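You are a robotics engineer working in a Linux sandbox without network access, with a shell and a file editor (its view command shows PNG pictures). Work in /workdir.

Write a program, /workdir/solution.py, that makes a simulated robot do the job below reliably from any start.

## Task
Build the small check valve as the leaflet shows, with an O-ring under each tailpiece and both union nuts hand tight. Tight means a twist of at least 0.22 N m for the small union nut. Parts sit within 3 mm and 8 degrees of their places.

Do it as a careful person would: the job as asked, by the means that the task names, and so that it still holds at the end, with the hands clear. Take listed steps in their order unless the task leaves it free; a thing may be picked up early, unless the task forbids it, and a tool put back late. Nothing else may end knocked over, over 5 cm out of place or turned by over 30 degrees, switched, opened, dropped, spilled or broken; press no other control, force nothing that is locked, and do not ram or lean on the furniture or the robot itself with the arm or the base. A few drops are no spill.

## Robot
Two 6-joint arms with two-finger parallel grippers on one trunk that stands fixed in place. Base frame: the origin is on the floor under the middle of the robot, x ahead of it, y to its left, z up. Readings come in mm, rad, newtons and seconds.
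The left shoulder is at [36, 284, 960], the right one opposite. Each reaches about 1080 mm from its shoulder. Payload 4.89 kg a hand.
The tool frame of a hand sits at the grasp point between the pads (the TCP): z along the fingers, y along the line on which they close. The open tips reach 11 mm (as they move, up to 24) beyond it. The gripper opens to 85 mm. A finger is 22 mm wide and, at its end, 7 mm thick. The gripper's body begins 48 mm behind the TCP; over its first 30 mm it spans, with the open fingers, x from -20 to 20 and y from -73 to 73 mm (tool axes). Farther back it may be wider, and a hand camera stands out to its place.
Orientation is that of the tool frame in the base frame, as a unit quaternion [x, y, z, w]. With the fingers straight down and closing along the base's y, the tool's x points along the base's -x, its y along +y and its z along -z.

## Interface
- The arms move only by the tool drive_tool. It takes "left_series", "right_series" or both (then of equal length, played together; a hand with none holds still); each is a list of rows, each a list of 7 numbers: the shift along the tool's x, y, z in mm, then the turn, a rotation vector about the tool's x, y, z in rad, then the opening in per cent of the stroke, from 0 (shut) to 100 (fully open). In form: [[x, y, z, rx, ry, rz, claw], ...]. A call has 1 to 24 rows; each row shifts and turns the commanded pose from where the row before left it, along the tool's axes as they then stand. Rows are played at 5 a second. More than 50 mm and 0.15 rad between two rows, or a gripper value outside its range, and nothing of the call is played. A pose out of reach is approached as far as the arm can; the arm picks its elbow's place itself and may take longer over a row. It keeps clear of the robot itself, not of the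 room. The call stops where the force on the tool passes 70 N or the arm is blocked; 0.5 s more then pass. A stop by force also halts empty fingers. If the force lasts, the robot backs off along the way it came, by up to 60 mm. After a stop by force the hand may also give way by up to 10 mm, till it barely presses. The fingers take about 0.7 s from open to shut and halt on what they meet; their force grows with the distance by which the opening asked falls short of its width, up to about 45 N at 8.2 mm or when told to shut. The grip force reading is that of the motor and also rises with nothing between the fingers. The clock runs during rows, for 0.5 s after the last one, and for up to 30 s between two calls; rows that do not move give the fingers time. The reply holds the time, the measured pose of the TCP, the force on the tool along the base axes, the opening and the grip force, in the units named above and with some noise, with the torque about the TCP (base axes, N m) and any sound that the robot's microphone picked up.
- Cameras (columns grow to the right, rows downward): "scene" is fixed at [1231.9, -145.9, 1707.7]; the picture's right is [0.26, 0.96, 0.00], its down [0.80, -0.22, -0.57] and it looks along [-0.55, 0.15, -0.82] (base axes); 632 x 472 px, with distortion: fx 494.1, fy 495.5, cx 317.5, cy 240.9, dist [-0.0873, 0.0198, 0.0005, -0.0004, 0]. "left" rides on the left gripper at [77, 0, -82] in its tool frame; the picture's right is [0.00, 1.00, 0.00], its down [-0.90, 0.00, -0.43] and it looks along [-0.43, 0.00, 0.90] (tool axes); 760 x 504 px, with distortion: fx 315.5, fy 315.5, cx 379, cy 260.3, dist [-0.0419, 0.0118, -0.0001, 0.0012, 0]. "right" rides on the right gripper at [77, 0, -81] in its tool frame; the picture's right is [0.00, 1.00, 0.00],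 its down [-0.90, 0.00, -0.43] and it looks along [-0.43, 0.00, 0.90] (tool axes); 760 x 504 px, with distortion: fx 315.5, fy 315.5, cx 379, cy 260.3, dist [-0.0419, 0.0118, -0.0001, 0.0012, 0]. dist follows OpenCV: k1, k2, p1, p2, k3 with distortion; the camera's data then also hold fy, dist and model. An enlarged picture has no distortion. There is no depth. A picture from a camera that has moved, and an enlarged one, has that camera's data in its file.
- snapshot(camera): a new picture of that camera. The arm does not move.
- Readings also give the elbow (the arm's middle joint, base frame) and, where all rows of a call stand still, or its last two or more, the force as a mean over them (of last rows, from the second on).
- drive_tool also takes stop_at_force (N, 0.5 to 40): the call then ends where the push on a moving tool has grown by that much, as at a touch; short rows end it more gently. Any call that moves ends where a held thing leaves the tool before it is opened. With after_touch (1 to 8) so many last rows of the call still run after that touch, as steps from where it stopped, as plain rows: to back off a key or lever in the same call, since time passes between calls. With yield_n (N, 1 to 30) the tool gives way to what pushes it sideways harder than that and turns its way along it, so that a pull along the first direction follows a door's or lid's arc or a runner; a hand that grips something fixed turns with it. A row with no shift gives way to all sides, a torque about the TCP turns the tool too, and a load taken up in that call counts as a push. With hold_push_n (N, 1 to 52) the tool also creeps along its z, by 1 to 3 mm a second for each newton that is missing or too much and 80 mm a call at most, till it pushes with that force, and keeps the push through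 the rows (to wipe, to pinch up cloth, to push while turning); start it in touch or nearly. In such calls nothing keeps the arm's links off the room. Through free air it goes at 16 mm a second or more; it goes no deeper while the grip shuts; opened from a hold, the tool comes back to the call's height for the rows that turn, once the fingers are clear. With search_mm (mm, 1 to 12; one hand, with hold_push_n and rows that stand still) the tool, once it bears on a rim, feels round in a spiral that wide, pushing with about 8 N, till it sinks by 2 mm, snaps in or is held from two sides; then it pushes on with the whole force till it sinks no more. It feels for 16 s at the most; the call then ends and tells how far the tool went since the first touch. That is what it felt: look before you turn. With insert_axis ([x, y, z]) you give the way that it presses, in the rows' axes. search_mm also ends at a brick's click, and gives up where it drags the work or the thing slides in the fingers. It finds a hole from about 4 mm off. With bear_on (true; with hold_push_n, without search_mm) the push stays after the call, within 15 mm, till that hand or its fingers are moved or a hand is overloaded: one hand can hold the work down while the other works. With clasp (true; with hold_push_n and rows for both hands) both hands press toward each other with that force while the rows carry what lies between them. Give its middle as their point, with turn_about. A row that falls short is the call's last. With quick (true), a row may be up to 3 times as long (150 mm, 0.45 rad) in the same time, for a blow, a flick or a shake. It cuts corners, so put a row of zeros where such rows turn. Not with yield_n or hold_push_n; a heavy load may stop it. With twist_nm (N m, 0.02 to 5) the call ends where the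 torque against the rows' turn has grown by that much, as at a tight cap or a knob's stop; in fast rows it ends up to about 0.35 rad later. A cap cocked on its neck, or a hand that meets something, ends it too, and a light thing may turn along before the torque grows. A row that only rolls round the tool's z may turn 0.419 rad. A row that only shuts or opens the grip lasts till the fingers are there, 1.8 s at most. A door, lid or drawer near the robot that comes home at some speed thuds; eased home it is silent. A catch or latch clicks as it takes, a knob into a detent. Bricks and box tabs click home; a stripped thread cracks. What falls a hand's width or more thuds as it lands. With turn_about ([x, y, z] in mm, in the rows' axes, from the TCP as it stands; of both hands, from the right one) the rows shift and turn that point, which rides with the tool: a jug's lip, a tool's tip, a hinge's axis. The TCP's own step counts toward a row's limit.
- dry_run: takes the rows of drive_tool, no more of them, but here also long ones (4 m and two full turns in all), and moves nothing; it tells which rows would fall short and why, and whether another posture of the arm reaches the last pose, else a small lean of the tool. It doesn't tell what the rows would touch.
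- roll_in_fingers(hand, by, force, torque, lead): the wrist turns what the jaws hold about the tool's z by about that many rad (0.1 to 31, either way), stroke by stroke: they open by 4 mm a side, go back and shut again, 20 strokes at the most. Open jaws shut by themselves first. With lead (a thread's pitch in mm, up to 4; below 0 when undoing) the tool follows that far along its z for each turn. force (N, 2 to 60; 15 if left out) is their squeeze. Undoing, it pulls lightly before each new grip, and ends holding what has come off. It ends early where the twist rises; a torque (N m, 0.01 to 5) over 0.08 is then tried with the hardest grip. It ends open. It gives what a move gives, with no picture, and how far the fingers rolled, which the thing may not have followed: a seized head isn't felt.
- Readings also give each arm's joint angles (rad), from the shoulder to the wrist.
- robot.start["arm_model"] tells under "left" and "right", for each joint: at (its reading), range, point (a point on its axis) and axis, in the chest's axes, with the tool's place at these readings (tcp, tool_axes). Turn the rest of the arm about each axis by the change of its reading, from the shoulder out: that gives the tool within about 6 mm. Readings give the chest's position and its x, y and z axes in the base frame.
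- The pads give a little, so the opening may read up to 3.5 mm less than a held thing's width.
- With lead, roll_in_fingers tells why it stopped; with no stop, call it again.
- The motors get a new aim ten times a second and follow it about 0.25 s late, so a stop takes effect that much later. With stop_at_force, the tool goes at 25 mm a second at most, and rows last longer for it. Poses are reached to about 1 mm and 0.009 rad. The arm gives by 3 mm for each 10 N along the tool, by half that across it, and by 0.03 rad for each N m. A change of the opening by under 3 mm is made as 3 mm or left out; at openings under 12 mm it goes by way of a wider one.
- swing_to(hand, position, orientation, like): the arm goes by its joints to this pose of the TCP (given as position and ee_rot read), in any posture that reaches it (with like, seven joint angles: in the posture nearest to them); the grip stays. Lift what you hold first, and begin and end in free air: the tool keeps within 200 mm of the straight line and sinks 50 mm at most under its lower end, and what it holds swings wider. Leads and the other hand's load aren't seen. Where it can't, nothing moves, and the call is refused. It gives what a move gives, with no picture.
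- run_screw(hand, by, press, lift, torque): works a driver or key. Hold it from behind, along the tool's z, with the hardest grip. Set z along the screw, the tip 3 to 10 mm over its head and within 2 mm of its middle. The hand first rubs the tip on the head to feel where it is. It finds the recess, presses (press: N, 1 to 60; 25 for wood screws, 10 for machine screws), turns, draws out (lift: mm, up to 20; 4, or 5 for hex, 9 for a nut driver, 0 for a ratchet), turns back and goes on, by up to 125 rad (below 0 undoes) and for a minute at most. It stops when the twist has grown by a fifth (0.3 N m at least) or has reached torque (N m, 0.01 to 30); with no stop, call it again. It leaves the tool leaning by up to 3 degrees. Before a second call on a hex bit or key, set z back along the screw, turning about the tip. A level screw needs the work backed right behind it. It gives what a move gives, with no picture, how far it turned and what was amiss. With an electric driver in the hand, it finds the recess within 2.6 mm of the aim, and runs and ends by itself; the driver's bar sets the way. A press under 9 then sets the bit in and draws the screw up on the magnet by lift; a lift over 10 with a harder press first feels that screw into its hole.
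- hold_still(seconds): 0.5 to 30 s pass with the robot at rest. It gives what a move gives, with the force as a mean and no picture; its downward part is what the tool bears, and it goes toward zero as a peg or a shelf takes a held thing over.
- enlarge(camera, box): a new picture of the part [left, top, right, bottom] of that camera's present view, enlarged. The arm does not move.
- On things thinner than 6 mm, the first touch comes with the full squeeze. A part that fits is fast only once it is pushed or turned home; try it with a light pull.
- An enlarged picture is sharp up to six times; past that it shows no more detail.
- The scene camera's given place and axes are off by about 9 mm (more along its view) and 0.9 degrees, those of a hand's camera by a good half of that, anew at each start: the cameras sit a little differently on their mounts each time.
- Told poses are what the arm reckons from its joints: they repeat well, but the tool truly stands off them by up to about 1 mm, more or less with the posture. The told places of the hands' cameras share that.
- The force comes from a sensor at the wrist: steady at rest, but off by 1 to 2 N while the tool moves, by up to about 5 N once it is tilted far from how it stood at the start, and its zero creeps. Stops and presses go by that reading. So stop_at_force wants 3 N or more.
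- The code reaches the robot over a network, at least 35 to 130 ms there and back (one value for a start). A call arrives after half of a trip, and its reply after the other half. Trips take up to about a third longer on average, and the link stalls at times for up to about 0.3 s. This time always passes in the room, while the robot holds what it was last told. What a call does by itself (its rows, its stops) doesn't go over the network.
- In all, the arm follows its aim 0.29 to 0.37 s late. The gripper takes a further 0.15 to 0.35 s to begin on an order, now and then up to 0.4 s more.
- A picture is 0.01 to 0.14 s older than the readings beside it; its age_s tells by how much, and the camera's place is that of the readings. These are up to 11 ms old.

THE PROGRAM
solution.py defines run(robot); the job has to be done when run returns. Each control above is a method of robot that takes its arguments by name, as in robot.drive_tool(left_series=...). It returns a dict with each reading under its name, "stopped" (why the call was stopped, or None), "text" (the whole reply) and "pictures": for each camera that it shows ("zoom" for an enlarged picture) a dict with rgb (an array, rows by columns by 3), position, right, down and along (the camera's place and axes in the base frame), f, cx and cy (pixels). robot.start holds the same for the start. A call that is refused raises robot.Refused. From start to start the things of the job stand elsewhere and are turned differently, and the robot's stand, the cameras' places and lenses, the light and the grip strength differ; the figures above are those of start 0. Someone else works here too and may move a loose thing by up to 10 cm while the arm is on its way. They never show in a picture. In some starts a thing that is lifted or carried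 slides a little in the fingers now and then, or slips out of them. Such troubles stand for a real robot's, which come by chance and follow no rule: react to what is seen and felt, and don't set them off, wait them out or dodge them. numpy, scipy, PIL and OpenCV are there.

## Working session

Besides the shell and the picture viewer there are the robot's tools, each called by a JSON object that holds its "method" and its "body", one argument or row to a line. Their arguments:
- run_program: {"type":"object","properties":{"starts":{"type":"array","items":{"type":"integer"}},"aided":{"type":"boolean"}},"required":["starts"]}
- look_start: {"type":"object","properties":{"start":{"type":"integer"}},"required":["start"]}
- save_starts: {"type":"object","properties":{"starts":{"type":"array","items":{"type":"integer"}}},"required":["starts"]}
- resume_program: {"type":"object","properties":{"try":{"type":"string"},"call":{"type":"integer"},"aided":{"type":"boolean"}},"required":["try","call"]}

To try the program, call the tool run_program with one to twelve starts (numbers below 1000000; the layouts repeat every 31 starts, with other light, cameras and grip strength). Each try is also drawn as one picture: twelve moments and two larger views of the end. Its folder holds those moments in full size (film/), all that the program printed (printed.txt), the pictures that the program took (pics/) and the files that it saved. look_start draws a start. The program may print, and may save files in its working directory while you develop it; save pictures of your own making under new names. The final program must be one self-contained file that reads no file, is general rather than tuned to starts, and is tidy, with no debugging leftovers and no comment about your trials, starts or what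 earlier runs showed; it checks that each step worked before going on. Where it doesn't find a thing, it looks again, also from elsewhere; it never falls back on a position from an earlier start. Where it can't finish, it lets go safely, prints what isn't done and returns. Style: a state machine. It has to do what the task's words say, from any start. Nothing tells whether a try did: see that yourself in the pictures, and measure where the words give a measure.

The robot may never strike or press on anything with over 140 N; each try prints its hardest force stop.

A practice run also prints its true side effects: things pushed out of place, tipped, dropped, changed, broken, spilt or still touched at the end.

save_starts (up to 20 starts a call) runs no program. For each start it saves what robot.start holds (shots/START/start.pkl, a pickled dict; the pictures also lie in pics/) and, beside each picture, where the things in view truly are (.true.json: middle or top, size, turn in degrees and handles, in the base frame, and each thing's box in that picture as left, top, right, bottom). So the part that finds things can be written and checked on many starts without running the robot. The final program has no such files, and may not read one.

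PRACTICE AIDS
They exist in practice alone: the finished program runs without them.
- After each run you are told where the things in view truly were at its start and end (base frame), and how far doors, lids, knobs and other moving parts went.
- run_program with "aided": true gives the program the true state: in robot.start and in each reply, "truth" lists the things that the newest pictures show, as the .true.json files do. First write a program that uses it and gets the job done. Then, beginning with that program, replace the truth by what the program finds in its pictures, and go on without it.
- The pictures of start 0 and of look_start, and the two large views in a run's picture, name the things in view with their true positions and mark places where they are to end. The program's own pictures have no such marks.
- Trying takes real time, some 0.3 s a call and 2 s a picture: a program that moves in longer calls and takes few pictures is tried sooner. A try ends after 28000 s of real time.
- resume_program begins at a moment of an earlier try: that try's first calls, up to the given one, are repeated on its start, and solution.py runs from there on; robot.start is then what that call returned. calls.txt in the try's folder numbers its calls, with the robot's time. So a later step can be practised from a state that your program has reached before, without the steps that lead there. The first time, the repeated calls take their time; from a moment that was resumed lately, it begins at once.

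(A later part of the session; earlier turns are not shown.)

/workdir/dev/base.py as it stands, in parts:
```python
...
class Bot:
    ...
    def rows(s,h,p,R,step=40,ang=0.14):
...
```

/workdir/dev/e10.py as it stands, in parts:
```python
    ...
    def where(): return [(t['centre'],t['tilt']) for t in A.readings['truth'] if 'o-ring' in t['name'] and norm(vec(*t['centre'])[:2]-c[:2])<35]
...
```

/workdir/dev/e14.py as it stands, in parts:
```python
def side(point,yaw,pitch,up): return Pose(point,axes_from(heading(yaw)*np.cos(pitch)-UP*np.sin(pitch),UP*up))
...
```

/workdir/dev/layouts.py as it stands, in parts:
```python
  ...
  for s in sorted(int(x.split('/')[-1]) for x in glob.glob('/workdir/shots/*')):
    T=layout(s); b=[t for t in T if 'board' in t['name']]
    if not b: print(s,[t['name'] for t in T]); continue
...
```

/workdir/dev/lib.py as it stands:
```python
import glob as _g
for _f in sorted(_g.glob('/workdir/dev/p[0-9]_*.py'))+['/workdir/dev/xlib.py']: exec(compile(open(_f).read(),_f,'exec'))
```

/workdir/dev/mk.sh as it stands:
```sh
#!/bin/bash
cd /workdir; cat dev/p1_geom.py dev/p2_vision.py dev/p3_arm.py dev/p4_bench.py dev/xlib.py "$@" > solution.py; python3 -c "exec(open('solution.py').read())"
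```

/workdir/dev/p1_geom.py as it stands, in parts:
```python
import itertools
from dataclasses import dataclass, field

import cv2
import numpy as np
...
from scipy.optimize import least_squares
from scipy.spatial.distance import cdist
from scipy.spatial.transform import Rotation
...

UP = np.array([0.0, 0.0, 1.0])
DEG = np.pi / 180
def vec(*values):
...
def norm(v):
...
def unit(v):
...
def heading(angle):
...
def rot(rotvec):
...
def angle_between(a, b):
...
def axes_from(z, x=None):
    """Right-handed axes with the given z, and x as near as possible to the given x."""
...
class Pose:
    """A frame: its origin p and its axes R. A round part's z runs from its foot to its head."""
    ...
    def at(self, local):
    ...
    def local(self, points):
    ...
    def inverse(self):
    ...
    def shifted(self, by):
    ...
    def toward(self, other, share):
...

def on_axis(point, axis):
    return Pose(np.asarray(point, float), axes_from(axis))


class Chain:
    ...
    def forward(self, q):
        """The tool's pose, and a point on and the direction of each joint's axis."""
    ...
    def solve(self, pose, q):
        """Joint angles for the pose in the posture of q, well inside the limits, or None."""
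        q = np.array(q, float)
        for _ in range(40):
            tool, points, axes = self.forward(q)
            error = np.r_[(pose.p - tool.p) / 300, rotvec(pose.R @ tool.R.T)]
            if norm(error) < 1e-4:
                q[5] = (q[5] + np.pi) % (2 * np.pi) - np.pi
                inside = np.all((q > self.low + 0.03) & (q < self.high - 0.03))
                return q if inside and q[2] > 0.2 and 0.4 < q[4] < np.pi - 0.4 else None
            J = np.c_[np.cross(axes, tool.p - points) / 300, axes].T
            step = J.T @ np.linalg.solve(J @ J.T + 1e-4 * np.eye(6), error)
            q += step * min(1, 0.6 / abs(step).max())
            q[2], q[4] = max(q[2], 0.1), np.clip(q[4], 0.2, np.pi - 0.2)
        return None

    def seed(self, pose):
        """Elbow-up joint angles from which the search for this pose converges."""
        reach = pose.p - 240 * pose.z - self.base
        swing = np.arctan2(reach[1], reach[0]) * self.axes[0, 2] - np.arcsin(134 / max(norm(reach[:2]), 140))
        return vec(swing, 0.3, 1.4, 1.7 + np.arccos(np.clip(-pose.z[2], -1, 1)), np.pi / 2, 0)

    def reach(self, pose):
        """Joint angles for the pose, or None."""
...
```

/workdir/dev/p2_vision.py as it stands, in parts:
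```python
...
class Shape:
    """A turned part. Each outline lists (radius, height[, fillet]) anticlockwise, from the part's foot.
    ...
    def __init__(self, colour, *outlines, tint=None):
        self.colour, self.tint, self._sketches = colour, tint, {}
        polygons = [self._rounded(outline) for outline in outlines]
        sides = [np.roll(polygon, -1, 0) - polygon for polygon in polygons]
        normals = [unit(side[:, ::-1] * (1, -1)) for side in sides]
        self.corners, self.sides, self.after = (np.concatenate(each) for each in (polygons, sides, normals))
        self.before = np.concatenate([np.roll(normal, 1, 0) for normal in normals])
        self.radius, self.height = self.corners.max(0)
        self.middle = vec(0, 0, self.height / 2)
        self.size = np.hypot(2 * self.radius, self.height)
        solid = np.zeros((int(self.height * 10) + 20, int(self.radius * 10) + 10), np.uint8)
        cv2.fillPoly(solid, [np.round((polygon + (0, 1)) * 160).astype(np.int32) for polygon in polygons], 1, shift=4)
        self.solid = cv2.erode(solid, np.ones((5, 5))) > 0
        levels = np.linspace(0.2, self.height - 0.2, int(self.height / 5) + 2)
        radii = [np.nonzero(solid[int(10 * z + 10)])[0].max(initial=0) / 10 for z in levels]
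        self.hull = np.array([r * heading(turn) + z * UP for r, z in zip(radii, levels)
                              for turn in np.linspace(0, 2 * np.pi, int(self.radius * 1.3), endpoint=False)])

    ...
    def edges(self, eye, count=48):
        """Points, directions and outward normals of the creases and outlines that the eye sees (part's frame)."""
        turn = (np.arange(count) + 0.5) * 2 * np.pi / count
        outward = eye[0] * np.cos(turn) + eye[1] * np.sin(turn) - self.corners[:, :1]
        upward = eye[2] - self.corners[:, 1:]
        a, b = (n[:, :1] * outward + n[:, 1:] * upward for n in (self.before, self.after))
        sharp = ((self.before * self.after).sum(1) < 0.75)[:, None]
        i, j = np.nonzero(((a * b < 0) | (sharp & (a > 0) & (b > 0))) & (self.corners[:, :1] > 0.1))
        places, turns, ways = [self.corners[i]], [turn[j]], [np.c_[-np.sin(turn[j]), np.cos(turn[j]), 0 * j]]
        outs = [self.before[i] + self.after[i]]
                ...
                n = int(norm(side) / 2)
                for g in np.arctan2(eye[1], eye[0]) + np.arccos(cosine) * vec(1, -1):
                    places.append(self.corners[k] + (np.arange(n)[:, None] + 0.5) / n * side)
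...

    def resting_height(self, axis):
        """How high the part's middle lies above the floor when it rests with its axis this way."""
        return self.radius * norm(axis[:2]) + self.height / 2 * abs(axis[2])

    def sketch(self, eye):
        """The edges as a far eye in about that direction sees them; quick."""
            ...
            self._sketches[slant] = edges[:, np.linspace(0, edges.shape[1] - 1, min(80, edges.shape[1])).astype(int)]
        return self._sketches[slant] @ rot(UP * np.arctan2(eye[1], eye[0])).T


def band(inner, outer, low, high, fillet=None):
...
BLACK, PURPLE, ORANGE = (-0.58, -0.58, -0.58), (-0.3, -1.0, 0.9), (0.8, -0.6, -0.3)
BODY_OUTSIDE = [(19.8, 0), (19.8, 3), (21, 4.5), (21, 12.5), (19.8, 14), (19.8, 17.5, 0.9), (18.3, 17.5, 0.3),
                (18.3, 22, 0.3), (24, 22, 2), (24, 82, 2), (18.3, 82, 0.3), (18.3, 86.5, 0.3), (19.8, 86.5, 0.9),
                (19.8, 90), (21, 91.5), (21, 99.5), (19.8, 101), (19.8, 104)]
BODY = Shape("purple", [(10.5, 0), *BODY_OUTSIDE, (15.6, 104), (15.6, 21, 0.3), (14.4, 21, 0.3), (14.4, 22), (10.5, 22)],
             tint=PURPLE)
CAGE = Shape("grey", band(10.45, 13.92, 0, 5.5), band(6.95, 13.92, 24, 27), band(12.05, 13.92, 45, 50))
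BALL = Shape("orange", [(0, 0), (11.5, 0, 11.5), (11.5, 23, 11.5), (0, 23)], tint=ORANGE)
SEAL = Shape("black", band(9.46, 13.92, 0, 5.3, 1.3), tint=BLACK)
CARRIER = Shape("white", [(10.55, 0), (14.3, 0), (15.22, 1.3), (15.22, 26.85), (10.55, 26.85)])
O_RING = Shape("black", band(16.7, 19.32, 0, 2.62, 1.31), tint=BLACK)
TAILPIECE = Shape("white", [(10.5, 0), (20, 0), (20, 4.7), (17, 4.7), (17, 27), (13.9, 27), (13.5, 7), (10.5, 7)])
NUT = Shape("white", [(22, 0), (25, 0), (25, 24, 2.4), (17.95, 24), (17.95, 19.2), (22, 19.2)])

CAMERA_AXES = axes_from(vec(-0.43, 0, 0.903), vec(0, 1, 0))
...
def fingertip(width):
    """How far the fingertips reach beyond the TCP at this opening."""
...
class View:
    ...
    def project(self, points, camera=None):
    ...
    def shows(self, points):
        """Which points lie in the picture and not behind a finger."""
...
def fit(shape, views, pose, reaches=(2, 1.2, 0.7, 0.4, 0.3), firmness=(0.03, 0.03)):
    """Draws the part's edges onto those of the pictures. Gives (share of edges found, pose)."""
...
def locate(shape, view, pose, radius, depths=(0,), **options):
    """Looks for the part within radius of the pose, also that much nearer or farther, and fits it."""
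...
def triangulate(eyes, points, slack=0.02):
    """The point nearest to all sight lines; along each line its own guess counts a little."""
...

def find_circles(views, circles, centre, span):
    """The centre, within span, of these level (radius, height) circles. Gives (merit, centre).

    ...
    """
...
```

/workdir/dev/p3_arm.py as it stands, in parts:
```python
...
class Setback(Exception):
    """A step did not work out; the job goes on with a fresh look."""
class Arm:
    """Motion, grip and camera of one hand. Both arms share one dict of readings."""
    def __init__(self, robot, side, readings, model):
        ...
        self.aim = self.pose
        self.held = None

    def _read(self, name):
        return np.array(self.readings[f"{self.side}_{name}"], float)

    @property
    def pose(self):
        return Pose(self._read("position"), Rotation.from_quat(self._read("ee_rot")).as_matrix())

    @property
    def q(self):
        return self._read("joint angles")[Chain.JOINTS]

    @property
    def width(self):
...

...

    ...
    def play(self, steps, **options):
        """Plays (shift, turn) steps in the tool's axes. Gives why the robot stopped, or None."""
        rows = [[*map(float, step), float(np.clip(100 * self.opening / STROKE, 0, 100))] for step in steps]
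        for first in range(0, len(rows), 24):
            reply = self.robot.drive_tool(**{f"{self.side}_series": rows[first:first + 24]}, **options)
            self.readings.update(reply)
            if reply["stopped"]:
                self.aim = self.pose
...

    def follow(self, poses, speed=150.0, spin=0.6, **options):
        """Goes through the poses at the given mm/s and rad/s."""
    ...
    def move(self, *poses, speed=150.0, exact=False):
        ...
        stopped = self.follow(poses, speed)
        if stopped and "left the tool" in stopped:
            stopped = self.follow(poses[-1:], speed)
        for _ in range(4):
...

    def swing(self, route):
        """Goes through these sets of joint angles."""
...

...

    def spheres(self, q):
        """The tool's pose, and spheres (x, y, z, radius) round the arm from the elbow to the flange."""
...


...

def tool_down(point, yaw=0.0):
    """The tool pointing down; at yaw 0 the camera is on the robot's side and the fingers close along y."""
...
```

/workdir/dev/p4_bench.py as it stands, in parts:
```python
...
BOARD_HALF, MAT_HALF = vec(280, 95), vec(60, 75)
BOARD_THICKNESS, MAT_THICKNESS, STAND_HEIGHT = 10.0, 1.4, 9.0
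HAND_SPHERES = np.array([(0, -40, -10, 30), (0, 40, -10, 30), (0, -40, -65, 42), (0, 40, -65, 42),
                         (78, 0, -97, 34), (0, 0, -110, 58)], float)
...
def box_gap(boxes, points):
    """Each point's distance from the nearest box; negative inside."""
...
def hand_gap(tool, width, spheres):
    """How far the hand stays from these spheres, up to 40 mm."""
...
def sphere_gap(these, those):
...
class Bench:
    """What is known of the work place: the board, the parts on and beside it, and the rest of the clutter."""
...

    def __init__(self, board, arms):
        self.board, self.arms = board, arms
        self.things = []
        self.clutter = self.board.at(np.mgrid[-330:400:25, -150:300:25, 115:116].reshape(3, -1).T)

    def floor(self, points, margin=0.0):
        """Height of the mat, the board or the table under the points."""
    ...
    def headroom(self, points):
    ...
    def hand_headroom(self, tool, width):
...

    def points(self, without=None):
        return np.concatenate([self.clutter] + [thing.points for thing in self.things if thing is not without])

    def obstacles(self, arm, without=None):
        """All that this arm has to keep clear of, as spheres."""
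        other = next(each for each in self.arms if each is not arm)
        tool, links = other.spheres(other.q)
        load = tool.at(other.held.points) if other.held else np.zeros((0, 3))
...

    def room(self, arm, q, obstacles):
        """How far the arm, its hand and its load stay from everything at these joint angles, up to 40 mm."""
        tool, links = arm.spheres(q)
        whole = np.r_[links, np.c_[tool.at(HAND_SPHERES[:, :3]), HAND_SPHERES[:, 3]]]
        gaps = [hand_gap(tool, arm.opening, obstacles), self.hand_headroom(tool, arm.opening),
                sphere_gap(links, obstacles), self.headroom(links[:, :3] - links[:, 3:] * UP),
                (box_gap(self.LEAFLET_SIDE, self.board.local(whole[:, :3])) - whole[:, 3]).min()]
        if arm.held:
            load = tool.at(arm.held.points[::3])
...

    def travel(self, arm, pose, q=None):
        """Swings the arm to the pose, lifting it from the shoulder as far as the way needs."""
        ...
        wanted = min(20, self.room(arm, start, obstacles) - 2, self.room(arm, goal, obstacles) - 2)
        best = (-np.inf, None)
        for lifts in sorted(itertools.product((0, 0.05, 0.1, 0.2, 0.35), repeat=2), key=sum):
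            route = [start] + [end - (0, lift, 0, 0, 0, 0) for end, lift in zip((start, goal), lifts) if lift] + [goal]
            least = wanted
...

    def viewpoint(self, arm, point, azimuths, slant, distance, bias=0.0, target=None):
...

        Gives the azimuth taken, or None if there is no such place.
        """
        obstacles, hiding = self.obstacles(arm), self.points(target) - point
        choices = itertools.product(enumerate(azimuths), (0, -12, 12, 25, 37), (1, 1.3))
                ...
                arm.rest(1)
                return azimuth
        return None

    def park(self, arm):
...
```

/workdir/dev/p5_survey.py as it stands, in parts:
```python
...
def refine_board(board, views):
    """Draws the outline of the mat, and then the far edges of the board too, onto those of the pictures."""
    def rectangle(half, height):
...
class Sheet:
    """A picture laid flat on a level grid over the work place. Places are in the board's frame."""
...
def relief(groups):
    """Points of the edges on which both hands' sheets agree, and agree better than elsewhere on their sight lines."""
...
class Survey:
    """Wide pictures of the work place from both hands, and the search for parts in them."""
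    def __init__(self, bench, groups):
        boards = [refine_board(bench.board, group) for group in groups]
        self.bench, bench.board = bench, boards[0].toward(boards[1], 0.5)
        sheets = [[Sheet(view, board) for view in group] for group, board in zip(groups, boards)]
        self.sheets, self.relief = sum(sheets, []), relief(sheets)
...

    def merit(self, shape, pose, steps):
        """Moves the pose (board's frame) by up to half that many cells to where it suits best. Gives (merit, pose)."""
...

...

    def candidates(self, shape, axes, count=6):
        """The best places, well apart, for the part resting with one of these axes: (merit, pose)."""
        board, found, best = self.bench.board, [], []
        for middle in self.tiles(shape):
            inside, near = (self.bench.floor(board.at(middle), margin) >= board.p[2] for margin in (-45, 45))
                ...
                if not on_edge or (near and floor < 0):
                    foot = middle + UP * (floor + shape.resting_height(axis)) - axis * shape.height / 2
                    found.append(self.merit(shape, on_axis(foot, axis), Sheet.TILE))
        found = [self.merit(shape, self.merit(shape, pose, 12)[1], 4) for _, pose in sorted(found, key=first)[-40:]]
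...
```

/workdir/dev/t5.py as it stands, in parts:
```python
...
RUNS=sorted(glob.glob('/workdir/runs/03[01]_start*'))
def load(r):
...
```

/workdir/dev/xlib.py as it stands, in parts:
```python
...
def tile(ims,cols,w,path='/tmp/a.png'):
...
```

```bash
cd /workdir && sed -i "s/b=\[t for t in T if 'board' in t\['name'\]\]/b=[dict(centre=[t['centre'][0]-95,t['centre'][1]+50]) for t in T if 'seat seal' in t['name']]/" dev/layouts.py && python3 dev/layouts.py | cut -c1-300
```

```text
0 board [700.0, -10.0] body(7,211,785 t90) cage(167,55,795 t0) ball(-132,35,781 t15) tail(-109,-92,783 t0) tail(-201,-104,781 t25) nut(156,-38,782 t0) nut(267,-100,779 t16) carr(-139,112,778 t22)
1 board [750.0, -60.0] body(20,207,784 t90) cage(75,33,795 t0) ball(-1,41,783 t0) tail(-39,-87,784 t4) tail(-151,-22,783 t0) nut(155,52,782 t0) nut(281,-85,779 t16) carr(-54,31,785 t0)
3 board [750.0, -110.0] body(17,72,823 t0) cage(183,-19,795 t0) ball(-37,-18,783 t0) tail(-158,75,783 t0) tail(-162,-106,780 t22) nut(170,45,782 t0) nut(187,-117,777 t13) carr(-130,-7,783 t0)
4 board [700.0, 40.0] body(18,23,823 t0) cage(46,-59,796 t0) ball(-111,-4,781 t0) tail(-170,18,783 t0) tail(-66,-106,780 t22) nut(103,64,782 t0) nut(273,-65,782 t0) carr(-109,87,783 t0)
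5 board [750.0, 90.0] body(-8,207,785 t90) cage(106,27,795 t0) ball(-117,78,781 t0) tail(-163,-35,783 t0) tail(33,-86,784 t4) nut(170,45,782 t0) nut(213,-27,782 t0) carr(-75,8,784 t2)
6 board [700.0, -10.0] body(-164,159,785 t90) cage(167,-30,795 t0) ball(4,-73,783 t0) tail(-219,108,780 t21) tail(-292,68,780 t21) nut(160,42,782 t0) nut(302,-4,777 t13) carr(-130,-60,783 t0)
7 board [650.0, 40.0] body(18,85,823 t4) cage(106,10,795 t0) ball(-147,153,771 t115) tail(-167,105,780 t24) tail(-82,-106,780 t22) nut(170,45,782 t0) nut(246,12,782 t0) carr(27,8,785 t0)
8 board [700.0, -110.0] body(-10,211,784 t90) cage(50,-27,796 t0) ball(-56,-51,783 t0) tail(-165,106,780 t22) tail(-167,-1,783 t0) nut(156,57,782 t0) nut(249,-17,782 t0) carr(-3,-3,785 t0)
9 board [650.0, 40.0] body(-33,9,823 t0) cage(78,8,795 t0) ball(-39,84,781 t0) tail(-86,-105,780 t24) tail(-149,-89,783 t0) nut(168,29,782 t0) nut(289,52,780 t18) carr(-134,70,783 t0)
10 board [750.0, -10.0] body(-77,-75,823 t2) cage(95,122,774 t90) ball(-14,114,771 t0) tail(-161,61,783 t0) tail(-164,-20,783 t0) nut(68,34,783 t3) nut(197,-106,779 t17) carr(-95,82,783 t0)
11 board [700.0, 40.0] body(5,49,823 t0) cage(92,14,795 t0) ball(-88,111,771 t0) tail(-151,64,783 t0) tail(-11,-87,784 t4) nut(170,45,782 t0) nut(269,-58,782 t0) carr(-118,1,783 t0)
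12 board [750.0, -110.0] body(-26,68,823 t0) cage(49,13,796 t0) ball(-94,-1,781 t0) tail(-152,87,783 t0) tail(-152,-107,780 t21) nut(153,-38,782 t0) nut(189,48,782 t0) carr(-14,-27,785 t0)
13 board [650.0, 40.0] body(-9,37,823 t0) cage(110,22,795 t0) ball(-92,14,781 t0) tail(10,-101,782 t31) tail(-171,60,783 t0) nut(92,83,782 t0) nut(274,-90,779 t16) carr(-10,116,773 t0)
14 board [700.0, -60.0] body(34,26,823 t0) cage(105,82,795 t0) ball(-39,2,783 t0) tail(-173,-30,783 t0) tail(149,-89,783 t0) nut(170,45,782 t0) nut(262,21,782 t0) carr(27,90,783 t2)
15 board [700.0, 40.0] body(14,-18,823 t0) cage(158,40,795 t0) ball(-116,-74,781 t0) tail(-54,-92,784 t4) tail(65,-108,780 t21) nut(49,110,778 t15) nut(294,-64,779 t16) carr(-107,-21,783 t0)
```

```bash
cd /workdir && grep -h calib runs/03[01]_start*/printed.txt | cut -c1-150 | head -16; cat > dev/t9.py <<'E'
exec(open('/workdir/dev/t5.py').read().split("if __name__")[0])
for r in RUNS:
    vs,b,T=load(r); B=Bench(b,()); S=Survey(B,[vs[:3],vs[3:]]); P=B.board.at(S.relief)[S.rise>8]
    C=np.array([t['centre'] for t in T if 'board' not in t['name']]); Rr=np.array([max(t['size'])/2*1.3+12 for t in T if 'board' not in t['name']])
    far=(cdist(P,C)-Rr).min(1)>0; loc=B.board.local(P[far]); near=(abs(loc[:,:2])<(340,140)).all(1)
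    print(r[-7:],B.board.p,[refine_board(b,g).p[2].round(2) for g in (vs[:3],vs[3:])],len(P),far.sum(),near.sum(),np.unique((loc[near]/20).round()*20,axis=0)[:8].astype(int).tolist())
st=pickle.load(open('/workdir/shots/0/start.pkl','rb')); rd=dict(st); L,R=[Arm(None,h,rd,st['arm_model'][h]) for h in('left','right')]
for z in (950,1010):
  for az in (30,40,50,60):
    g=Pose(vec(620,40,z),axes_from(heading(az*DEG),-UP)); q=R.chain.reach(g); print(z,az,q, R.chain.forward(q)[2][5]@g.z if q is not None else None)
print(R.chain.low,R.chain.high)
E
python3 dev/t9.py
```

```text
right calib [-1.31  5.92  3.61] [-0.09  0.01 -0.65] [465.83 -50.92 779.42 465.22  34.28 779.16] rms 0.11 12
left calib [ 1.21 -2.09 12.81] [ 0.19 -0.59 -0.03] [464.16 -49.21 778.32 463.73  35.85 778.41] rms 0.15 12
right calib [-5.84 -1.24  2.68] [ 0.58 -0.02  1.5 ] [514.61 -50.1  779.26 515.72  34.75 779.37] rms 0.11 12
left calib [ 3.42  2.3  -6.44] [ 0.08 -0.05 -0.09] [515.25 -50.1  779.02 515.24  35.15 778.86] rms 0.12 12
right calib [ 2.37 -0.33  1.82] [0.01 0.03 0.09] [515.66 -99.9  779.89 515.92 -14.83 779.88] rms 0.09 12
left calib [-2.61 -5.58 -5.67] [-0.29  0.3  -0.04] [ 514.93 -100.06  779.    515.14  -14.95  778.93] rms 0.09 12
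right calib [-2.31  4.27  2.27] [0.08 0.06 0.16] [ 515.39 -149.91  779.19  515.62  -64.87  779.15] rms 0.07 12
left calib [ 6.49  6.34 -8.54] [0.68 0.15 0.43] [ 515.08 -149.99  778.96  515.31  -65.05  778.86] rms 0.11 12
right calib [ 0.56 -1.22 -0.26] [-0.31  0.07  0.34] [515.11  50.28 779.59 515.27 135.47 779.62] rms 0.13 12
left calib [-0.38 -0.07  2.28] [ 0.26 -0.06  0.24] [514.81  50.34 778.83 514.98 135.31 779.07] rms 0.07 12
right calib [ 2.11 -2.53  1.11] [-0.42 -0.15 -0.19] [414.69   0.16 778.79 414.69  85.35 778.94] rms 0.14 12
left calib [-1.34 -1.94  0.87] [-0.23  0.15 -0.7 ] [414.61  -0.73 779.04 414.62  84.36 779.04] rms 0.09 12
right calib [-1.47  2.88 -1.46] [-0.45 -0.47 -0.52] [ 465.43 -150.25  778.9   465.    -64.93  779.04] rms 0.15 12
left calib [-3.76 -0.49  1.68] [ 0.01  0.04 -0.85] [ 465.82 -149.67  779.29  465.24  -64.61  779.24] rms 0.08 12
right calib [ 3.46 -4.72 -0.28] [-0.09 -0.67 -0.18] [ 515.12 -149.18  779.47  514.7   -64.11  779.57] rms 0.10 12
left calib [ 3.54  0.43 -5.7 ] [-0.16 -0.3  -0.45] [ 514.85 -150.3   779.38  514.34  -65.2   779.27] rms 0.12 12Traceback (most recent call last):
  File "/workdir/dev/t9.py", line 4, in <module>
    C=np.array([t['centre'] for t in T if 'board' not in t['name']]); Rr=np.array([max(t['size'])/2*1.3+12 for t in T if 'board' not in t['name']])
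                                                                                       ~^^^^^^^^
KeyError: 'size'
```

```bash
cd /workdir && sed -i "s/max(t\['size'\])/max(t.get('size',[90]))/" dev/t9.py && python3 dev/t9.py
```

```text
_start0 [699.52 -10.4  769.32] [np.float64(769.82), np.float64(768.82)] 4368 265 52 [[-280, -20, 0], [-280, 0, 0], [-280, 40, 0], [-280, 60, 0], [-280, 80, 0], [-220, 100, 0], [-200, 100, 0], [-180, 100, 0]]
start10 [749.76  -9.73 769.34] [np.float64(768.43), np.float64(770.26)] 4755 532 174 [[-280, -100, 0], [-280, -80, 0], [-280, -60, 0], [-280, -20, 0], [-280, 0, 0], [-280, 60, 0], [-120, 60, 0], [-120, 60, 20]]
start32 [750.13 -60.07 770.02] [np.float64(770.75), np.float64(769.3)] 4778 492 239 [[-280, -140, 40], [-260, -140, 40], [-240, -140, 40], [-220, -140, 40], [-200, -140, 40], [-180, -140, 40], [-160, -140, 40], [-160, 20, 20]]
start34 [ 750.29 -109.99  769.41] [np.float64(769.64), np.float64(769.19)] 4501 231 206 [[-280, -80, 0], [-280, -60, 0], [-200, 100, 0], [-160, 20, 20], [-160, 120, 120], [-140, 20, 20], [-140, 20, 60], [-120, -100, 0]]
start36 [749.79  90.76 769.76] [np.float64(770.54), np.float64(768.99)] 4485 281 44 [[-160, -140, 40], [-140, 60, 0], [-140, 60, 20], [-140, 100, 0], [-120, -20, 0], [-120, 60, 20], [-120, 100, 0], [-100, -20, 0]]
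start38 [649.5   39.78 769.44] [np.float64(769.38), np.float64(769.5)] 4343 231 91 [[-280, -20, 0], [-280, 60, 0], [-160, -60, 20], [-140, -60, 20], [-120, -60, 20], [-120, -40, 0], [-120, 100, 0], [-100, -60, 0]]
start39 [ 700.53 -110.06  769.78] [np.float64(769.78), np.float64(769.77)] 4737 347 71 [[-280, -140, 20], [-200, 100, 0], [-160, 60, 20], [-80, -80, 20], [40, -80, 20], [60, -80, 0], [60, -80, 20], [80, -80, 0]]
start43 [ 749.76 -109.7   769.66] [np.float64(769.32), np.float64(770.0)] 4315 251 112 [[-180, -100, 0], [-180, 60, 0], [-180, 60, 20], [-180, 80, 20], [-120, 20, 20], [-100, -60, 0], [-80, 100, 0], [-40, 120, 120]]
950 30 [ 0.49  0.91  1.88  4.37  1.54 -0.  ] 0.9999999999995246
950 40 [ 0.4   0.91  1.9   4.38  1.27 -0.  ] 0.9999999999999472
950 50 [ 0.32  0.92  1.88  4.37  1.02 -0.  ] 0.999999999999528
950 60 [ 0.25  0.93  1.83  4.33  0.77 -0.  ] 0.9999999999995071
1010 30 [ 0.49  0.78  1.91  4.26  1.54 -0.  ] 0.999999999999126
1010 40 [ 0.4   0.77  1.93  4.27  1.27 -0.  ] 0.9999999999991485
1010 50 [ 0.32  0.78  1.91  4.26  1.02 -0.  ] 0.9999999999989009
1010 60 [ 0.25  0.8   1.86  4.23  0.77 -0.  ] 0.9999999999974505
[-2.97 -1.66  0.03 -1.15 -2.97 -3.05] [2.97 1.95 2.86 4.76 2.97 3.05]
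```

```bash
cd /workdir && cat > dev/t9.py <<'E'
exec(open('/workdir/dev/t5.py').read().split("if __name__")[0])
NAMES={'clear valve body':BODY,'grey ball cage':CAGE,'orange check ball':BALL,'thick seat seal':SEAL,'white seat carrier':CARRIER,'thin o-ring':O_RING,'small tailpiece':TAILPIECE,'small union nut':NUT}
ims=[]
for r in RUNS:
    vs,b,T=load(r); B=Bench(b,()); S=Survey(B,[vs[:3],vs[3:]]); P=B.board.at(S.relief)[S.rise>8]
    J=[t for t in T if t['name'] in NAMES]; C=np.array([t['centre'] for t in J]); Rr=np.array([max(t['size'])/2*1.2+10 for t in J])
    P=P[(cdist(P,C)-Rr).min(1)>0]; n=(cdist(P,P)<20).sum(1); loc=B.board.local(P)
    im=np.zeros((260,430,3),'uint8'); px=lambda p:(int((p[0]+400)/2),int((310-p[1])/2))
    cv2.rectangle(im,px((-280,-95)),px((280,95)),(90,90,90))
    for c,k in zip(B.board.local(C),Rr): cv2.circle(im,px(c),int(k/2-5),(90,90,90))
    for p,k in sorted(zip(map(tuple,loc),n),key=lambda a:a[0][2]):
        col=cv2.applyColorMap(np.uint8([[np.clip((p[2]+12)*2,0,255)]]),cv2.COLORMAP_TURBO)[0,0,::-1]
        cv2.circle(im,px(p),1,tuple(map(int,col)) if k>=30 else (255,255,255),-1 if k>=30 else 1) if k>=30 else im.__setitem__(px(p)[::-1],255)
    ims.append(im)
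tile(ims,3,430)
E
python3 dev/t9.py
```

```text
(no output)
```

View /tmp/a.png

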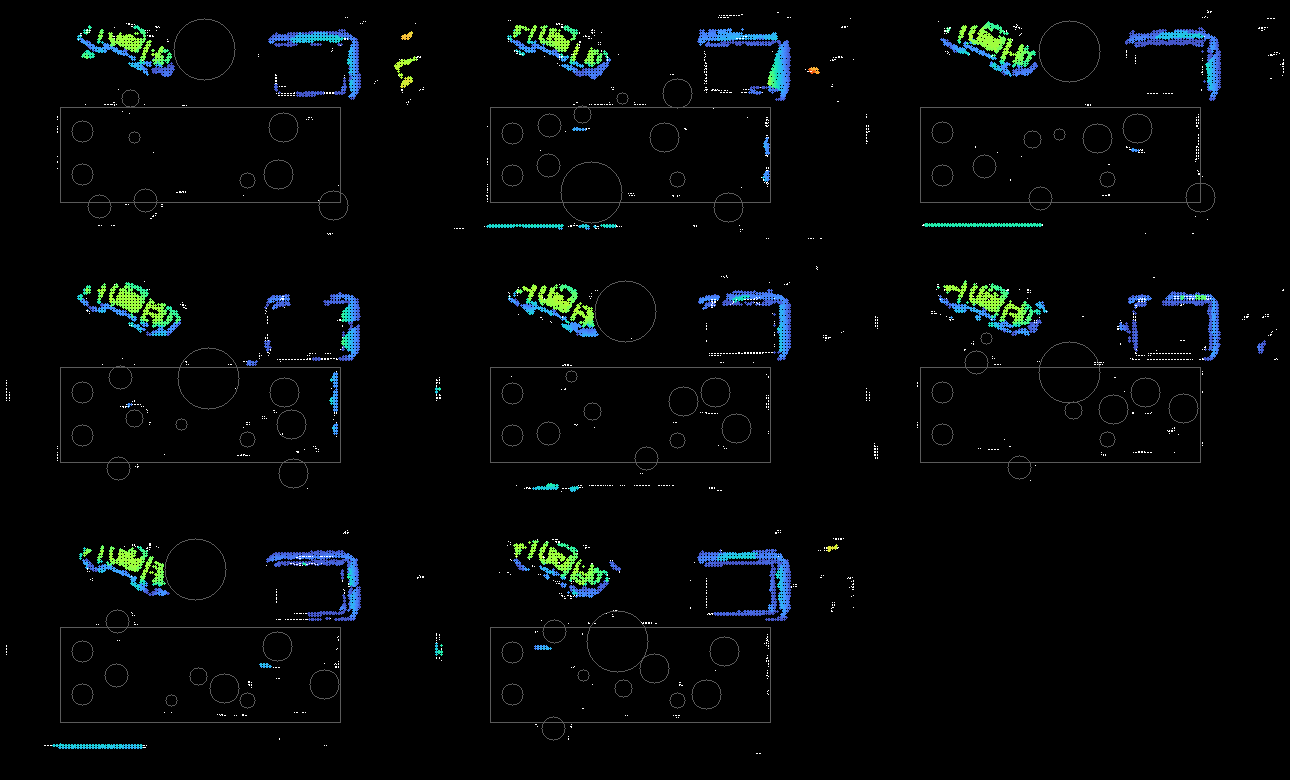

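```bash
cd /workdir && python3 - <<'E'
import re
def sub(path,old,new,count=1):
    s=open(path).read(); assert old in s,(path,old); open(path,'w').write(s.replace(old,new,count))
p='dev/p1_geom.py'
sub(p,"from dataclasses import dataclass, field\n","from dataclasses import dataclass, field\nfrom enum import Enum, auto\n")
sub(p,"UP = np.array([0.0, 0.0, 1.0])","X, Y, UP = np.eye(3)")
sub(p,"def on_axis(point, axis):",'''def wrapped(angle):
    return (angle + np.pi) % (2 * np.pi) - np.pi


def bearing(direction):
    return np.arctan2(direction[1], direction[0])


def on_axis(point, axis):''')
sub(p,"q[5] = (q[5] + np.pi) % (2 * np.pi) - np.pi","q[5] = wrapped(q[5])")
sub(p,"np.arctan2(reach[1], reach[0])","bearing(reach)")
p='dev/p2_vision.py'
sub(p,"np.arctan2(eye[1], eye[0]) + np.arccos","bearing(eye) + np.arccos")
sub(p,"rot(UP * np.arctan2(eye[1], eye[0]))","rot(UP * bearing(eye))")
sub(p,'''    def resting_height(self, axis):
        """How high the part's middle lies above the floor when it rests with its axis this way."""
        return self.radius * norm(axis[:2]) + self.height / 2 * abs(axis[2])

''','')
sub(p,'''        self.size = np.hypot''','''        self.flip = Pose(self.height * UP, np.diag([1.0, -1.0, -1.0]))
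        self.size = np.hypot''')
sub(p,'''BODY = Shape("purple", [(10.5, 0), *BODY_OUTSIDE, (15.6, 104), (15.6, 21, 0.3), (14.4, 21, 0.3), (14.4, 22), (10.5, 22)],
             tint=PURPLE)
CAGE = Shape("grey", band(10.45, 13.92, 0, 5.5), band(6.95, 13.92, 24, 27), band(12.05, 13.92, 45, 50))
BALL = Shape("orange", [(0, 0), (11.5, 0, 11.5), (11.5, 23, 11.5), (0, 23)], tint=ORANGE)
SEAL = Shape("black", band(9.46, 13.92, 0, 5.3, 1.3), tint=BLACK)
CARRIER = Shape("white", [(10.55, 0), (14.3, 0), (15.22, 1.3), (15.22, 26.85), (10.55, 26.85)])
O_RING = Shape("black", band(16.7, 19.32, 0, 2.62, 1.31), tint=BLACK)
TAILPIECE = Shape("white", [(10.5, 0), (20, 0), (20, 4.7), (17, 4.7), (17, 27), (13.9, 27), (13.5, 7), (10.5, 7)])
NUT = Shape("white", [(22, 0), (25, 0), (25, 24, 2.4), (17.95, 24), (17.95, 19.2), (22, 19.2)])
''','@@')
s=open(p).read(); i=s.index('BODY_OUTSIDE = '); j=s.index('@@')+2; s=s[:i]+s[j:]
i=s.index('def find_circles')
s=s[:i]+'''def measure(shape, views, guess, radius):
    """The part's pose from pictures of different sides, within radius of a guess: (share of edges found, pose)."""
    found = [locate(shape, view, guess, radius, reaches=(3, 2))[1] for view in views]
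    middle = triangulate([view.camera.p for view in views], [pose.at(shape.middle) for pose in found])
    return fit(shape, views, guess.shifted(middle - guess.at(shape.middle)), reaches=(4, 3, 2, 1.2, 0.7, 0.4, 0.3))


def find_circles(views, circles, frame, span):
    """Shifts the frame in its plane, by up to span, onto these (radius, height) circles. Gives (merit, frame).

    Clear plastic is full of mirrored edges; only its true creases are whole circles in every picture.
    """
    turn = np.arange(72) * np.pi / 36
    ring = np.c_[np.cos(turn), np.sin(turn), 0 * turn]
    points = np.concatenate([r * ring + z * UP for r, z in circles])
    ways = np.tile(np.cross(UP, ring), (len(circles), 1))
    fields, step = [view.creases() for view in views], 0.2
    for _ in range(3):
        offsets = np.array(list(itertools.product(np.arange(-span, span + step / 2, step), repeat=2)))
        merit = np.zeros(len(offsets))
        for view, creases in zip(views, fields):
            shown = view.shows(frame.at(points))
            if shown.sum() < 20:
                continue
            pixels = view.project(frame.at(points[shown]))
            slopes = np.array([view.project(frame.at(points[shown] + each)) - pixels for each in (X, Y)], np.float32)
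            along = unit(view.project(frame.at((points + 0.05 * ways)[shown])) - pixels)
            doubled = np.c_[along[:, 1] ** 2 - along[:, 0] ** 2, -2 * along[:, 0] * along[:, 1]].astype(np.float32)
            for part in np.array_split(np.arange(len(offsets)), len(offsets) // 5000 + 1):
                spots = (pixels + np.tensordot(offsets[part], slopes, 1)).astype(np.float32)
                found = cv2.remap(creases, spots[..., 0], spots[..., 1], cv2.INTER_LINEAR)
                merit[part] += np.tensordot(found, doubled, 2) / len(pixels) / len(views)
        frame = frame.shifted(frame.R[:, :2] @ offsets[merit.argmax()])
        span, step = 2 * step, step / 2
    return merit.max(), frame
'''
open(p,'w').write(s)

p='dev/p3_arm.py'
sub(p,"        self.held = None\n","        self.held = None\n        self.heard = \"\"\n")
sub(p,'''    @property
    def squeeze(self):
        return float(self._read("grasp_force"))

    @property
    def force(self):
        return self._read("force")

''','''    @property
    def spread(self):
        return max(self.opening, self.width)

''')
sub(p,'''        for first in range(0, len(rows), 24):
            reply = self.robot.drive_tool(**{f"{self.side}_series": rows[first:first + 24]}, **options)
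            self.readings.update(reply)
''','''        for begin in range(0, len(rows), 24):
            reply = self.robot.drive_tool(**{f"{self.side}_series": rows[begin:begin + 24]}, **options)
            self.readings.update(reply)
            self.heard += reply.get("heard") or ""
''')
sub(p,'''        if stopped and "left the tool" in stopped:
''','''        if stopped and "left the tool" in stopped and not self.held:
''')
sub(p,'''    def swing(self, route):''','''    def feel(self, pose, speed, force):
        """Goes toward the pose till it touches something. Tells whether it did."""
        stopped = self.follow([pose], speed, stop_at_force=force)
        self.aim = self.pose
        return bool(stopped)

    def push(self, force, rows):
        self.play(np.zeros((rows, 6)), hold_push_n=force)

    def ease(self, force):
        """Ends a push of this force; the arm's aim then still lies deeper than its tool."""
        self.play([(0, 0, -0.2 * force, 0, 0, 0)] * 2)
        self.aim = self.pose

    def roll(self, angle, step=0.4, lead=0.0, **options):
        """Turns the tool about its own axis, going on by lead for each full turn. Gives why it stopped, or None."""
        count, advance = int(abs(angle) / step) + 1, lead * angle / (2 * np.pi)
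        self.aim = self.aim * Pose(UP * advance, rot(UP * angle))
        return self.play([(0, 0, advance / count, 0, 0, angle / count)] * count, **options)

    def wrist_room(self, way, limit=2.8):
        """The roll, that way round (1 or -1), that takes the wrist to its limit."""
        tool, _, axes = self.chain.forward(self.q)
        return way * limit - np.sign(axes[5] @ tool.z) * self.q[5]

    def swing(self, route):''')
sub(p,'''    def spheres(self, q):''','''    def placing(self, foot, yaw, pitch=0.0):
        """The tool's pose that brings the held part's foot there, upright or pitched about the fingers' line."""
        part = self.held.pose
        return Pose(foot, rot(UP * yaw) @ rot(Y * pitch)) * Pose(part.p, axes_from(part.z, np.cross(Y, part.z))).inverse()

    def facing(self, point):
        return bearing(point - self.chain.base)

    def spheres(self, q):''')
sub(p,"def tool_down(point, yaw=0.0):","def tool_down(point, yaw):")

p='dev/p4_bench.py'
sub(p,"HAND_SPHERES = ","RING_STANDS, SEAL_STAND = vec((-235, -40, 0), (-235, 45, 0)), vec(95, -50, 0)\nHAND_SPHERES = ")
sub(p,'''    def points(self, without=None):
        return np.concatenate([self.clutter] + [thing.points for thing in self.things if thing is not without])

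    def obstacles(self, arm, without=None):
        """All that this arm has to keep clear of, as spheres."""
        other = next(each for each in self.arms if each is not arm)
''','''    def points(self, without=()):
        stands = self.board.at(np.vstack([RING_STANDS, SEAL_STAND])[:, None] + self.STAND).reshape(-1, 3)
        fixed = [self.clutter] if any(thing.kind.flat for thing in without) else [self.clutter, stands]
        return np.concatenate(fixed + [thing.points for thing in self.things if thing not in without])

    def add(self, thing):
        """Takes note of a part's new place; what the survey saw there was that part."""
        self.things = [each for each in self.things if each is not thing] + [thing]
        self.clutter = self.clutter[cdist(self.clutter, thing.points).min(1) > 13]

    def other(self, arm):
        return next(each for each in self.arms if each is not arm)

    def obstacles(self, arm, without=()):
        """All that this arm has to keep clear of, as spheres."""
        other = self.other(arm)
''')
sub(p,'''float)

    def __init__(self, board, arms):''','''float)
    STAND = np.array([22 * heading(turn) + STAND_HEIGHT * UP for turn in np.arange(16) * np.pi / 8])

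    def __init__(self, board, arms):''')
sub(p,'''    def room(self, arm, q, obstacles):
        """How far the arm, its hand and its load stay from everything at these joint angles, up to 40 mm."""
        tool, links = arm.spheres(q)
        whole = np.r_[links, np.c_[tool.at(HAND_SPHERES[:, :3]), HAND_SPHERES[:, 3]]]
        gaps = [hand_gap(tool, arm.opening, obstacles), self.hand_headroom(tool, arm.opening),
                sphere_gap(links, obstacles), self.headroom(links[:, :3] - links[:, 3:] * UP),
                (box_gap(self.LEAFLET_SIDE, self.board.local(whole[:, :3])) - whole[:, 3]).min()]
''','''    def arm_gap(self, arm, q, obstacles):
        """How far the arm's links stay from everything, and its hand from the leaflet's side of the table."""
        tool, links = arm.spheres(q)
        whole = np.r_[links, np.c_[tool.at(HAND_SPHERES[:, :3]), HAND_SPHERES[:, 3]]]
        return min(sphere_gap(links, obstacles), self.headroom(links[:, :3] - links[:, 3:] * UP),
                   (box_gap(self.LEAFLET_SIDE, self.board.local(whole[:, :3])) - whole[:, 3]).min())

    def room(self, arm, q, obstacles):
        """How far the arm, its hand and its load stay from everything at these joint angles, up to 40 mm."""
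        tool = arm.chain.forward(q)[0]
        gaps = [hand_gap(tool, arm.spread, obstacles), self.hand_headroom(tool, arm.spread), self.arm_gap(arm, q, obstacles)]
''')
sub(p,'''    def travel(self, arm, pose, q=None):''','''    def clearing_lift(self, arm, q):
        """The turn of the shoulder that lifts hand and load above the tallest part, wherever that may stand."""
        tool = arm.chain.forward(q)[0]
        lowest = tool.at(np.vstack([fingertip(arm.spread) * UP] + ([arm.held.points] if arm.held else [])))[:, 2].min()
        tallest = max((thing.points[:, 2].max() for thing in self.things), default=0)
        return max(0, tallest + 10 - lowest) / norm((tool.p - arm.chain.base)[:2])

    def travel(self, arm, pose, q=None):''')
sub(p,'''        best = (-np.inf, None)
        for lifts in sorted(itertools.product((0, 0.05, 0.1, 0.2, 0.35), repeat=2), key=sum):
''','''        far = norm((pose.p - arm.pose.p)[:2]) > 90
        best, least_lifts = (-np.inf, None), far * vec(*(self.clearing_lift(arm, end) for end in (start, goal)))
        for lifts in least_lifts + sorted(itertools.product((0, 0.05, 0.1, 0.2, 0.35), repeat=2), key=sum):
''')
sub(p,"self.points(target) - point","self.points([target] if target else ()) - point")
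sub(p,"Gives the azimuth taken, or None if there is no such place.","Gives the azimuth taken.")
sub(p,'''                return azimuth
        return None
''','''                return azimuth
        raise Setback(f"the {arm.side} camera has no place from which to see {point.round()}")
''')

p='dev/p5_survey.py'
sub(p,'''        self.bench, bench.board = bench, boards[0].toward(boards[1], 0.5)
''','''        between = boards[0].toward(boards[1], 0.5)
        self.bench, bench.board = bench, between.shifted(UP * (bench.board.p[2] - between.p[2]))
''')
sub(p,'''    def merit(self, shape, pose, steps):''','''    def clutter(self):
        """Points of what stands up from the floor. Stray ones are left out, the more strictly on the board's side."""
        points = self.relief[self.rise > 8]
        neighbours = KDTree(points).query_ball_point(points, 20, return_length=True)
        return self.bench.board.at(points[neighbours >= np.where(points[:, 1] > BOARD_HALF[1] + 5, 10, 60)])

    def merit(self, shape, pose, steps):''')
sub(p,'''    def candidates(self, shape, axes, count=6):
        """The best places, well apart, for the part resting with one of these axes: (merit, pose)."""
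        board, found, best = self.bench.board, [], []
''','''    def candidates(self, thing, axes, count=6):
        """The best places, well apart, for the part resting with one of these axes: (merit, pose)."""
        shape, board, found, best = thing.shape, self.bench.board, [], []
''')
sub(p,'''                    foot = middle + UP * (floor + shape.resting_height(axis)) - axis * shape.height / 2
                    found.append(self.merit(shape, on_axis(foot, axis), Sheet.TILE))''','''                    pose = on_axis(middle - axis * shape.height / 2, axis)
                    pose = pose.shifted(UP * (floor - pose.at(thing.hull)[:, 2].min()))
                    found.append(self.merit(shape, pose, Sheet.TILE))''')
sub('dev/p1_geom.py',"from scipy.spatial.distance","from scipy.spatial import KDTree\nfrom scipy.spatial.distance")
E
cat > dev/p6_parts.py <<'E'


# ---------------------------------------------------------------- the parts of the job

@dataclass(frozen=True, eq=False)
class Kind:
    """A sort of part: how it looks, how it is held and how it goes onto the valve."""
    name: str
    shape: Shape
    merit: float            # of a true sighting in the survey
    hold: float             # height on the part at which the pads take it
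    depth: float            # how far the fingertips reach past that point
    width: float            # the opening at which the pads meet it
    wide: float             # the opening before and after
    shut: float = 0.0       # the opening asked for to hold it
    wall: float = 0.0       # how far off its axis it is held
    seat: float = 0.0       # height of its foot over the valve's mouth when it is in place
    entry: tuple = ()       # lowest and highest such height at which it may be let go
    press: tuple = ()       # the opening with which it is pressed home, and the forces to try
    bores: tuple = ()       # radii at foot and head, where only these tell the ends apart

    @property
    def flat(self):
        return self.shape.height < 6


BODY_OUTLINE = [(10.5, 0), (19.8, 0), (19.8, 3), (21, 4.5), (21, 12.5), (19.8, 14), (19.8, 17.5, 0.9), (18.3, 17.5, 0.3),
                (18.3, 22, 0.3), (24, 22, 2), (24, 82, 2), (18.3, 82, 0.3), (18.3, 86.5, 0.3), (19.8, 86.5, 0.9),
                (19.8, 90), (21, 91.5), (21, 99.5), (19.8, 101), (19.8, 104), (15.6, 104), (15.6, 21, 0.3),
                (14.4, 21, 0.3), (14.4, 22), (10.5, 22)]
INLET_UP = Kind("body", Shape("purple", BODY_OUTLINE, tint=PURPLE),
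                merit=0.45, hold=70, depth=12, width=48.6, wide=64, bores=(10.5, 15.65))
OUTLET_UP = replace(INLET_UP, bores=INLET_UP.bores[::-1],
                    shape=Shape("purple", [(r, 104 - z, *fillet) for r, z, *fillet in BODY_OUTLINE[::-1]], tint=PURPLE))
MOUTH_CIRCLES = {INLET_UP: [(15.67, -0.65), (16.05, 0), (19.83, 0), (20.27, -0.6)],
                 OUTLET_UP: [(10.5, 0), (16.05, 0), (19.83, 0), (20.27, -0.6)]}
CAGE = Kind("cage", Shape("grey", band(10.45, 13.92, 0, 5.5), band(6.95, 13.92, 24, 27), band(12.05, 13.92, 45, 50)),
            merit=0.58, hold=44, depth=6, width=28, wide=42, seat=-82, entry=(-35, -20), bores=(10.45, 12.05))
BALL = Kind("ball", Shape("orange", [(0, 0), (11.5, 0, 11.5), (11.5, 23, 11.5), (0, 23)], tint=ORANGE),
            merit=0.72, hold=11.5, depth=3.5, width=23, wide=38, seat=-57.3, entry=(-6.5, 0))
SEAL = Kind("seat seal", Shape("black", band(9.46, 13.92, 0, 5.3, 1.3), tint=BLACK),
            merit=0.82, hold=2.65, depth=2.15, width=27.8, wide=38, shut=23.5, seat=-32, entry=(-2, 2))
CARRIER = Kind("carrier", Shape("white", [(10.55, 0), (14.3, 0), (15.22, 1.3), (15.22, 26.85), (10.55, 26.85)]),
               merit=0.93, hold=22, depth=6, width=30.5, wide=44, seat=-26.6, entry=(-14, -7), press=(0, (25, 38, 50)))
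O_RING = Kind("O-ring", Shape("black", band(16.7, 19.32, 0, 2.62, 1.31), tint=BLACK),
              merit=0.74, hold=1.31, depth=1.0, width=5.1, wide=14, wall=16.2, seat=-1.5, entry=(-1.5, 2),
              press=(28, (15, 25, 36)))
TAILPIECE = Kind("tailpiece", Shape("white", [(10.5, 0), (20, 0), (20, 4.7), (17, 4.7), (17, 27), (13.9, 27), (13.5, 7),
                                              (10.5, 7)]),
                 merit=0.77, hold=17, depth=7, width=34.6, wide=52, seat=0.2, entry=(-3, 3))
NUT = Kind("union nut", Shape("white", [(22, 0), (25, 0), (25, 24, 2.4), (17.95, 24), (17.95, 19.2), (22, 19.2)]),
           merit=0.8, hold=13, depth=8, width=51.8, wide=64, seat=-3.7, entry=(-7, -1.5))
LEAFLET = [CAGE, BALL, SEAL, CARRIER, O_RING, TAILPIECE, NUT, O_RING, TAILPIECE, NUT]
THREAD_LEAD, NUT_HOME, TIGHT = 3.0, -13.7, 0.22


@dataclass(eq=False)
class Thing:
    """A part, or the valve with what is fitted to it. While it is held, its pose is in the tool's frame."""
    kind: Kind
    pose: Pose = None
    fitted: list = field(default_factory=list)

    @property
    def shape(self):
        return self.kind.shape

    @property
    def hull(self):
        return np.concatenate([self.shape.hull] + [part.points for part in self.fitted])

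    @property
    def points(self):
        return self.pose.at(self.hull)

    @property
    def middle(self):
        return self.pose.at(self.shape.middle)

    @property
    def tilt(self):
        return angle_between(self.pose.z, UP)


class Valve(Thing):
    """The body with its parts. Its z points to the end that is being worked on, the mouth."""

    @property
    def mouth(self):
        return self.pose.shifted(self.pose.z * self.shape.height)

    def attach(self, kind, height):
        self.fitted.append(Thing(kind, on_axis((self.shape.height + height) * UP, UP)))

    def cap(self):
        """The tailpiece or nut that is uppermost on the mouth, if there is one."""
        caps = [part for part in self.fitted if part.kind in (TAILPIECE, NUT) and part.pose.z[2] > 0]
        return next((part for part in caps if part.kind is NUT), caps[0] if caps else None)

    def change_ends(self):
        flip = self.shape.flip
        self.kind, self.pose = OUTLET_UP if self.kind is INLET_UP else INLET_UP, self.pose * flip
        for part in self.fitted:
            part.pose = flip * part.pose


def grasps(kind):
    """Tool poses in the part's frame that take hold of it, each with its lean from the part's axis."""
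    leans = [0] if kind.flat else [0] + [way * lean for lean in (8, 15, 25, 35, 45, 60, 75, 90, 120, 135) for way in (1, -1)]
    for lean, turn, depth in itertools.product(vec(*leans) * DEG, np.arange(24) * 15 * DEG, (1, 0.55)):
        R = rot(UP * turn) @ rot(Y * lean) @ tool_down(0 * UP, 0).R
        point = kind.shape.middle + (kind.hold * UP - kind.shape.middle) * np.cos(lean) + kind.wall * R[:, 1]
        yield abs(lean), depth, Pose(point + R[:, 2] * (depth * kind.depth - fingertip(kind.width)), R)
E
sed -i 's/from dataclasses import dataclass, field/from dataclasses import dataclass, field, replace/' dev/p1_geom.py
```

```text
(no output)
```

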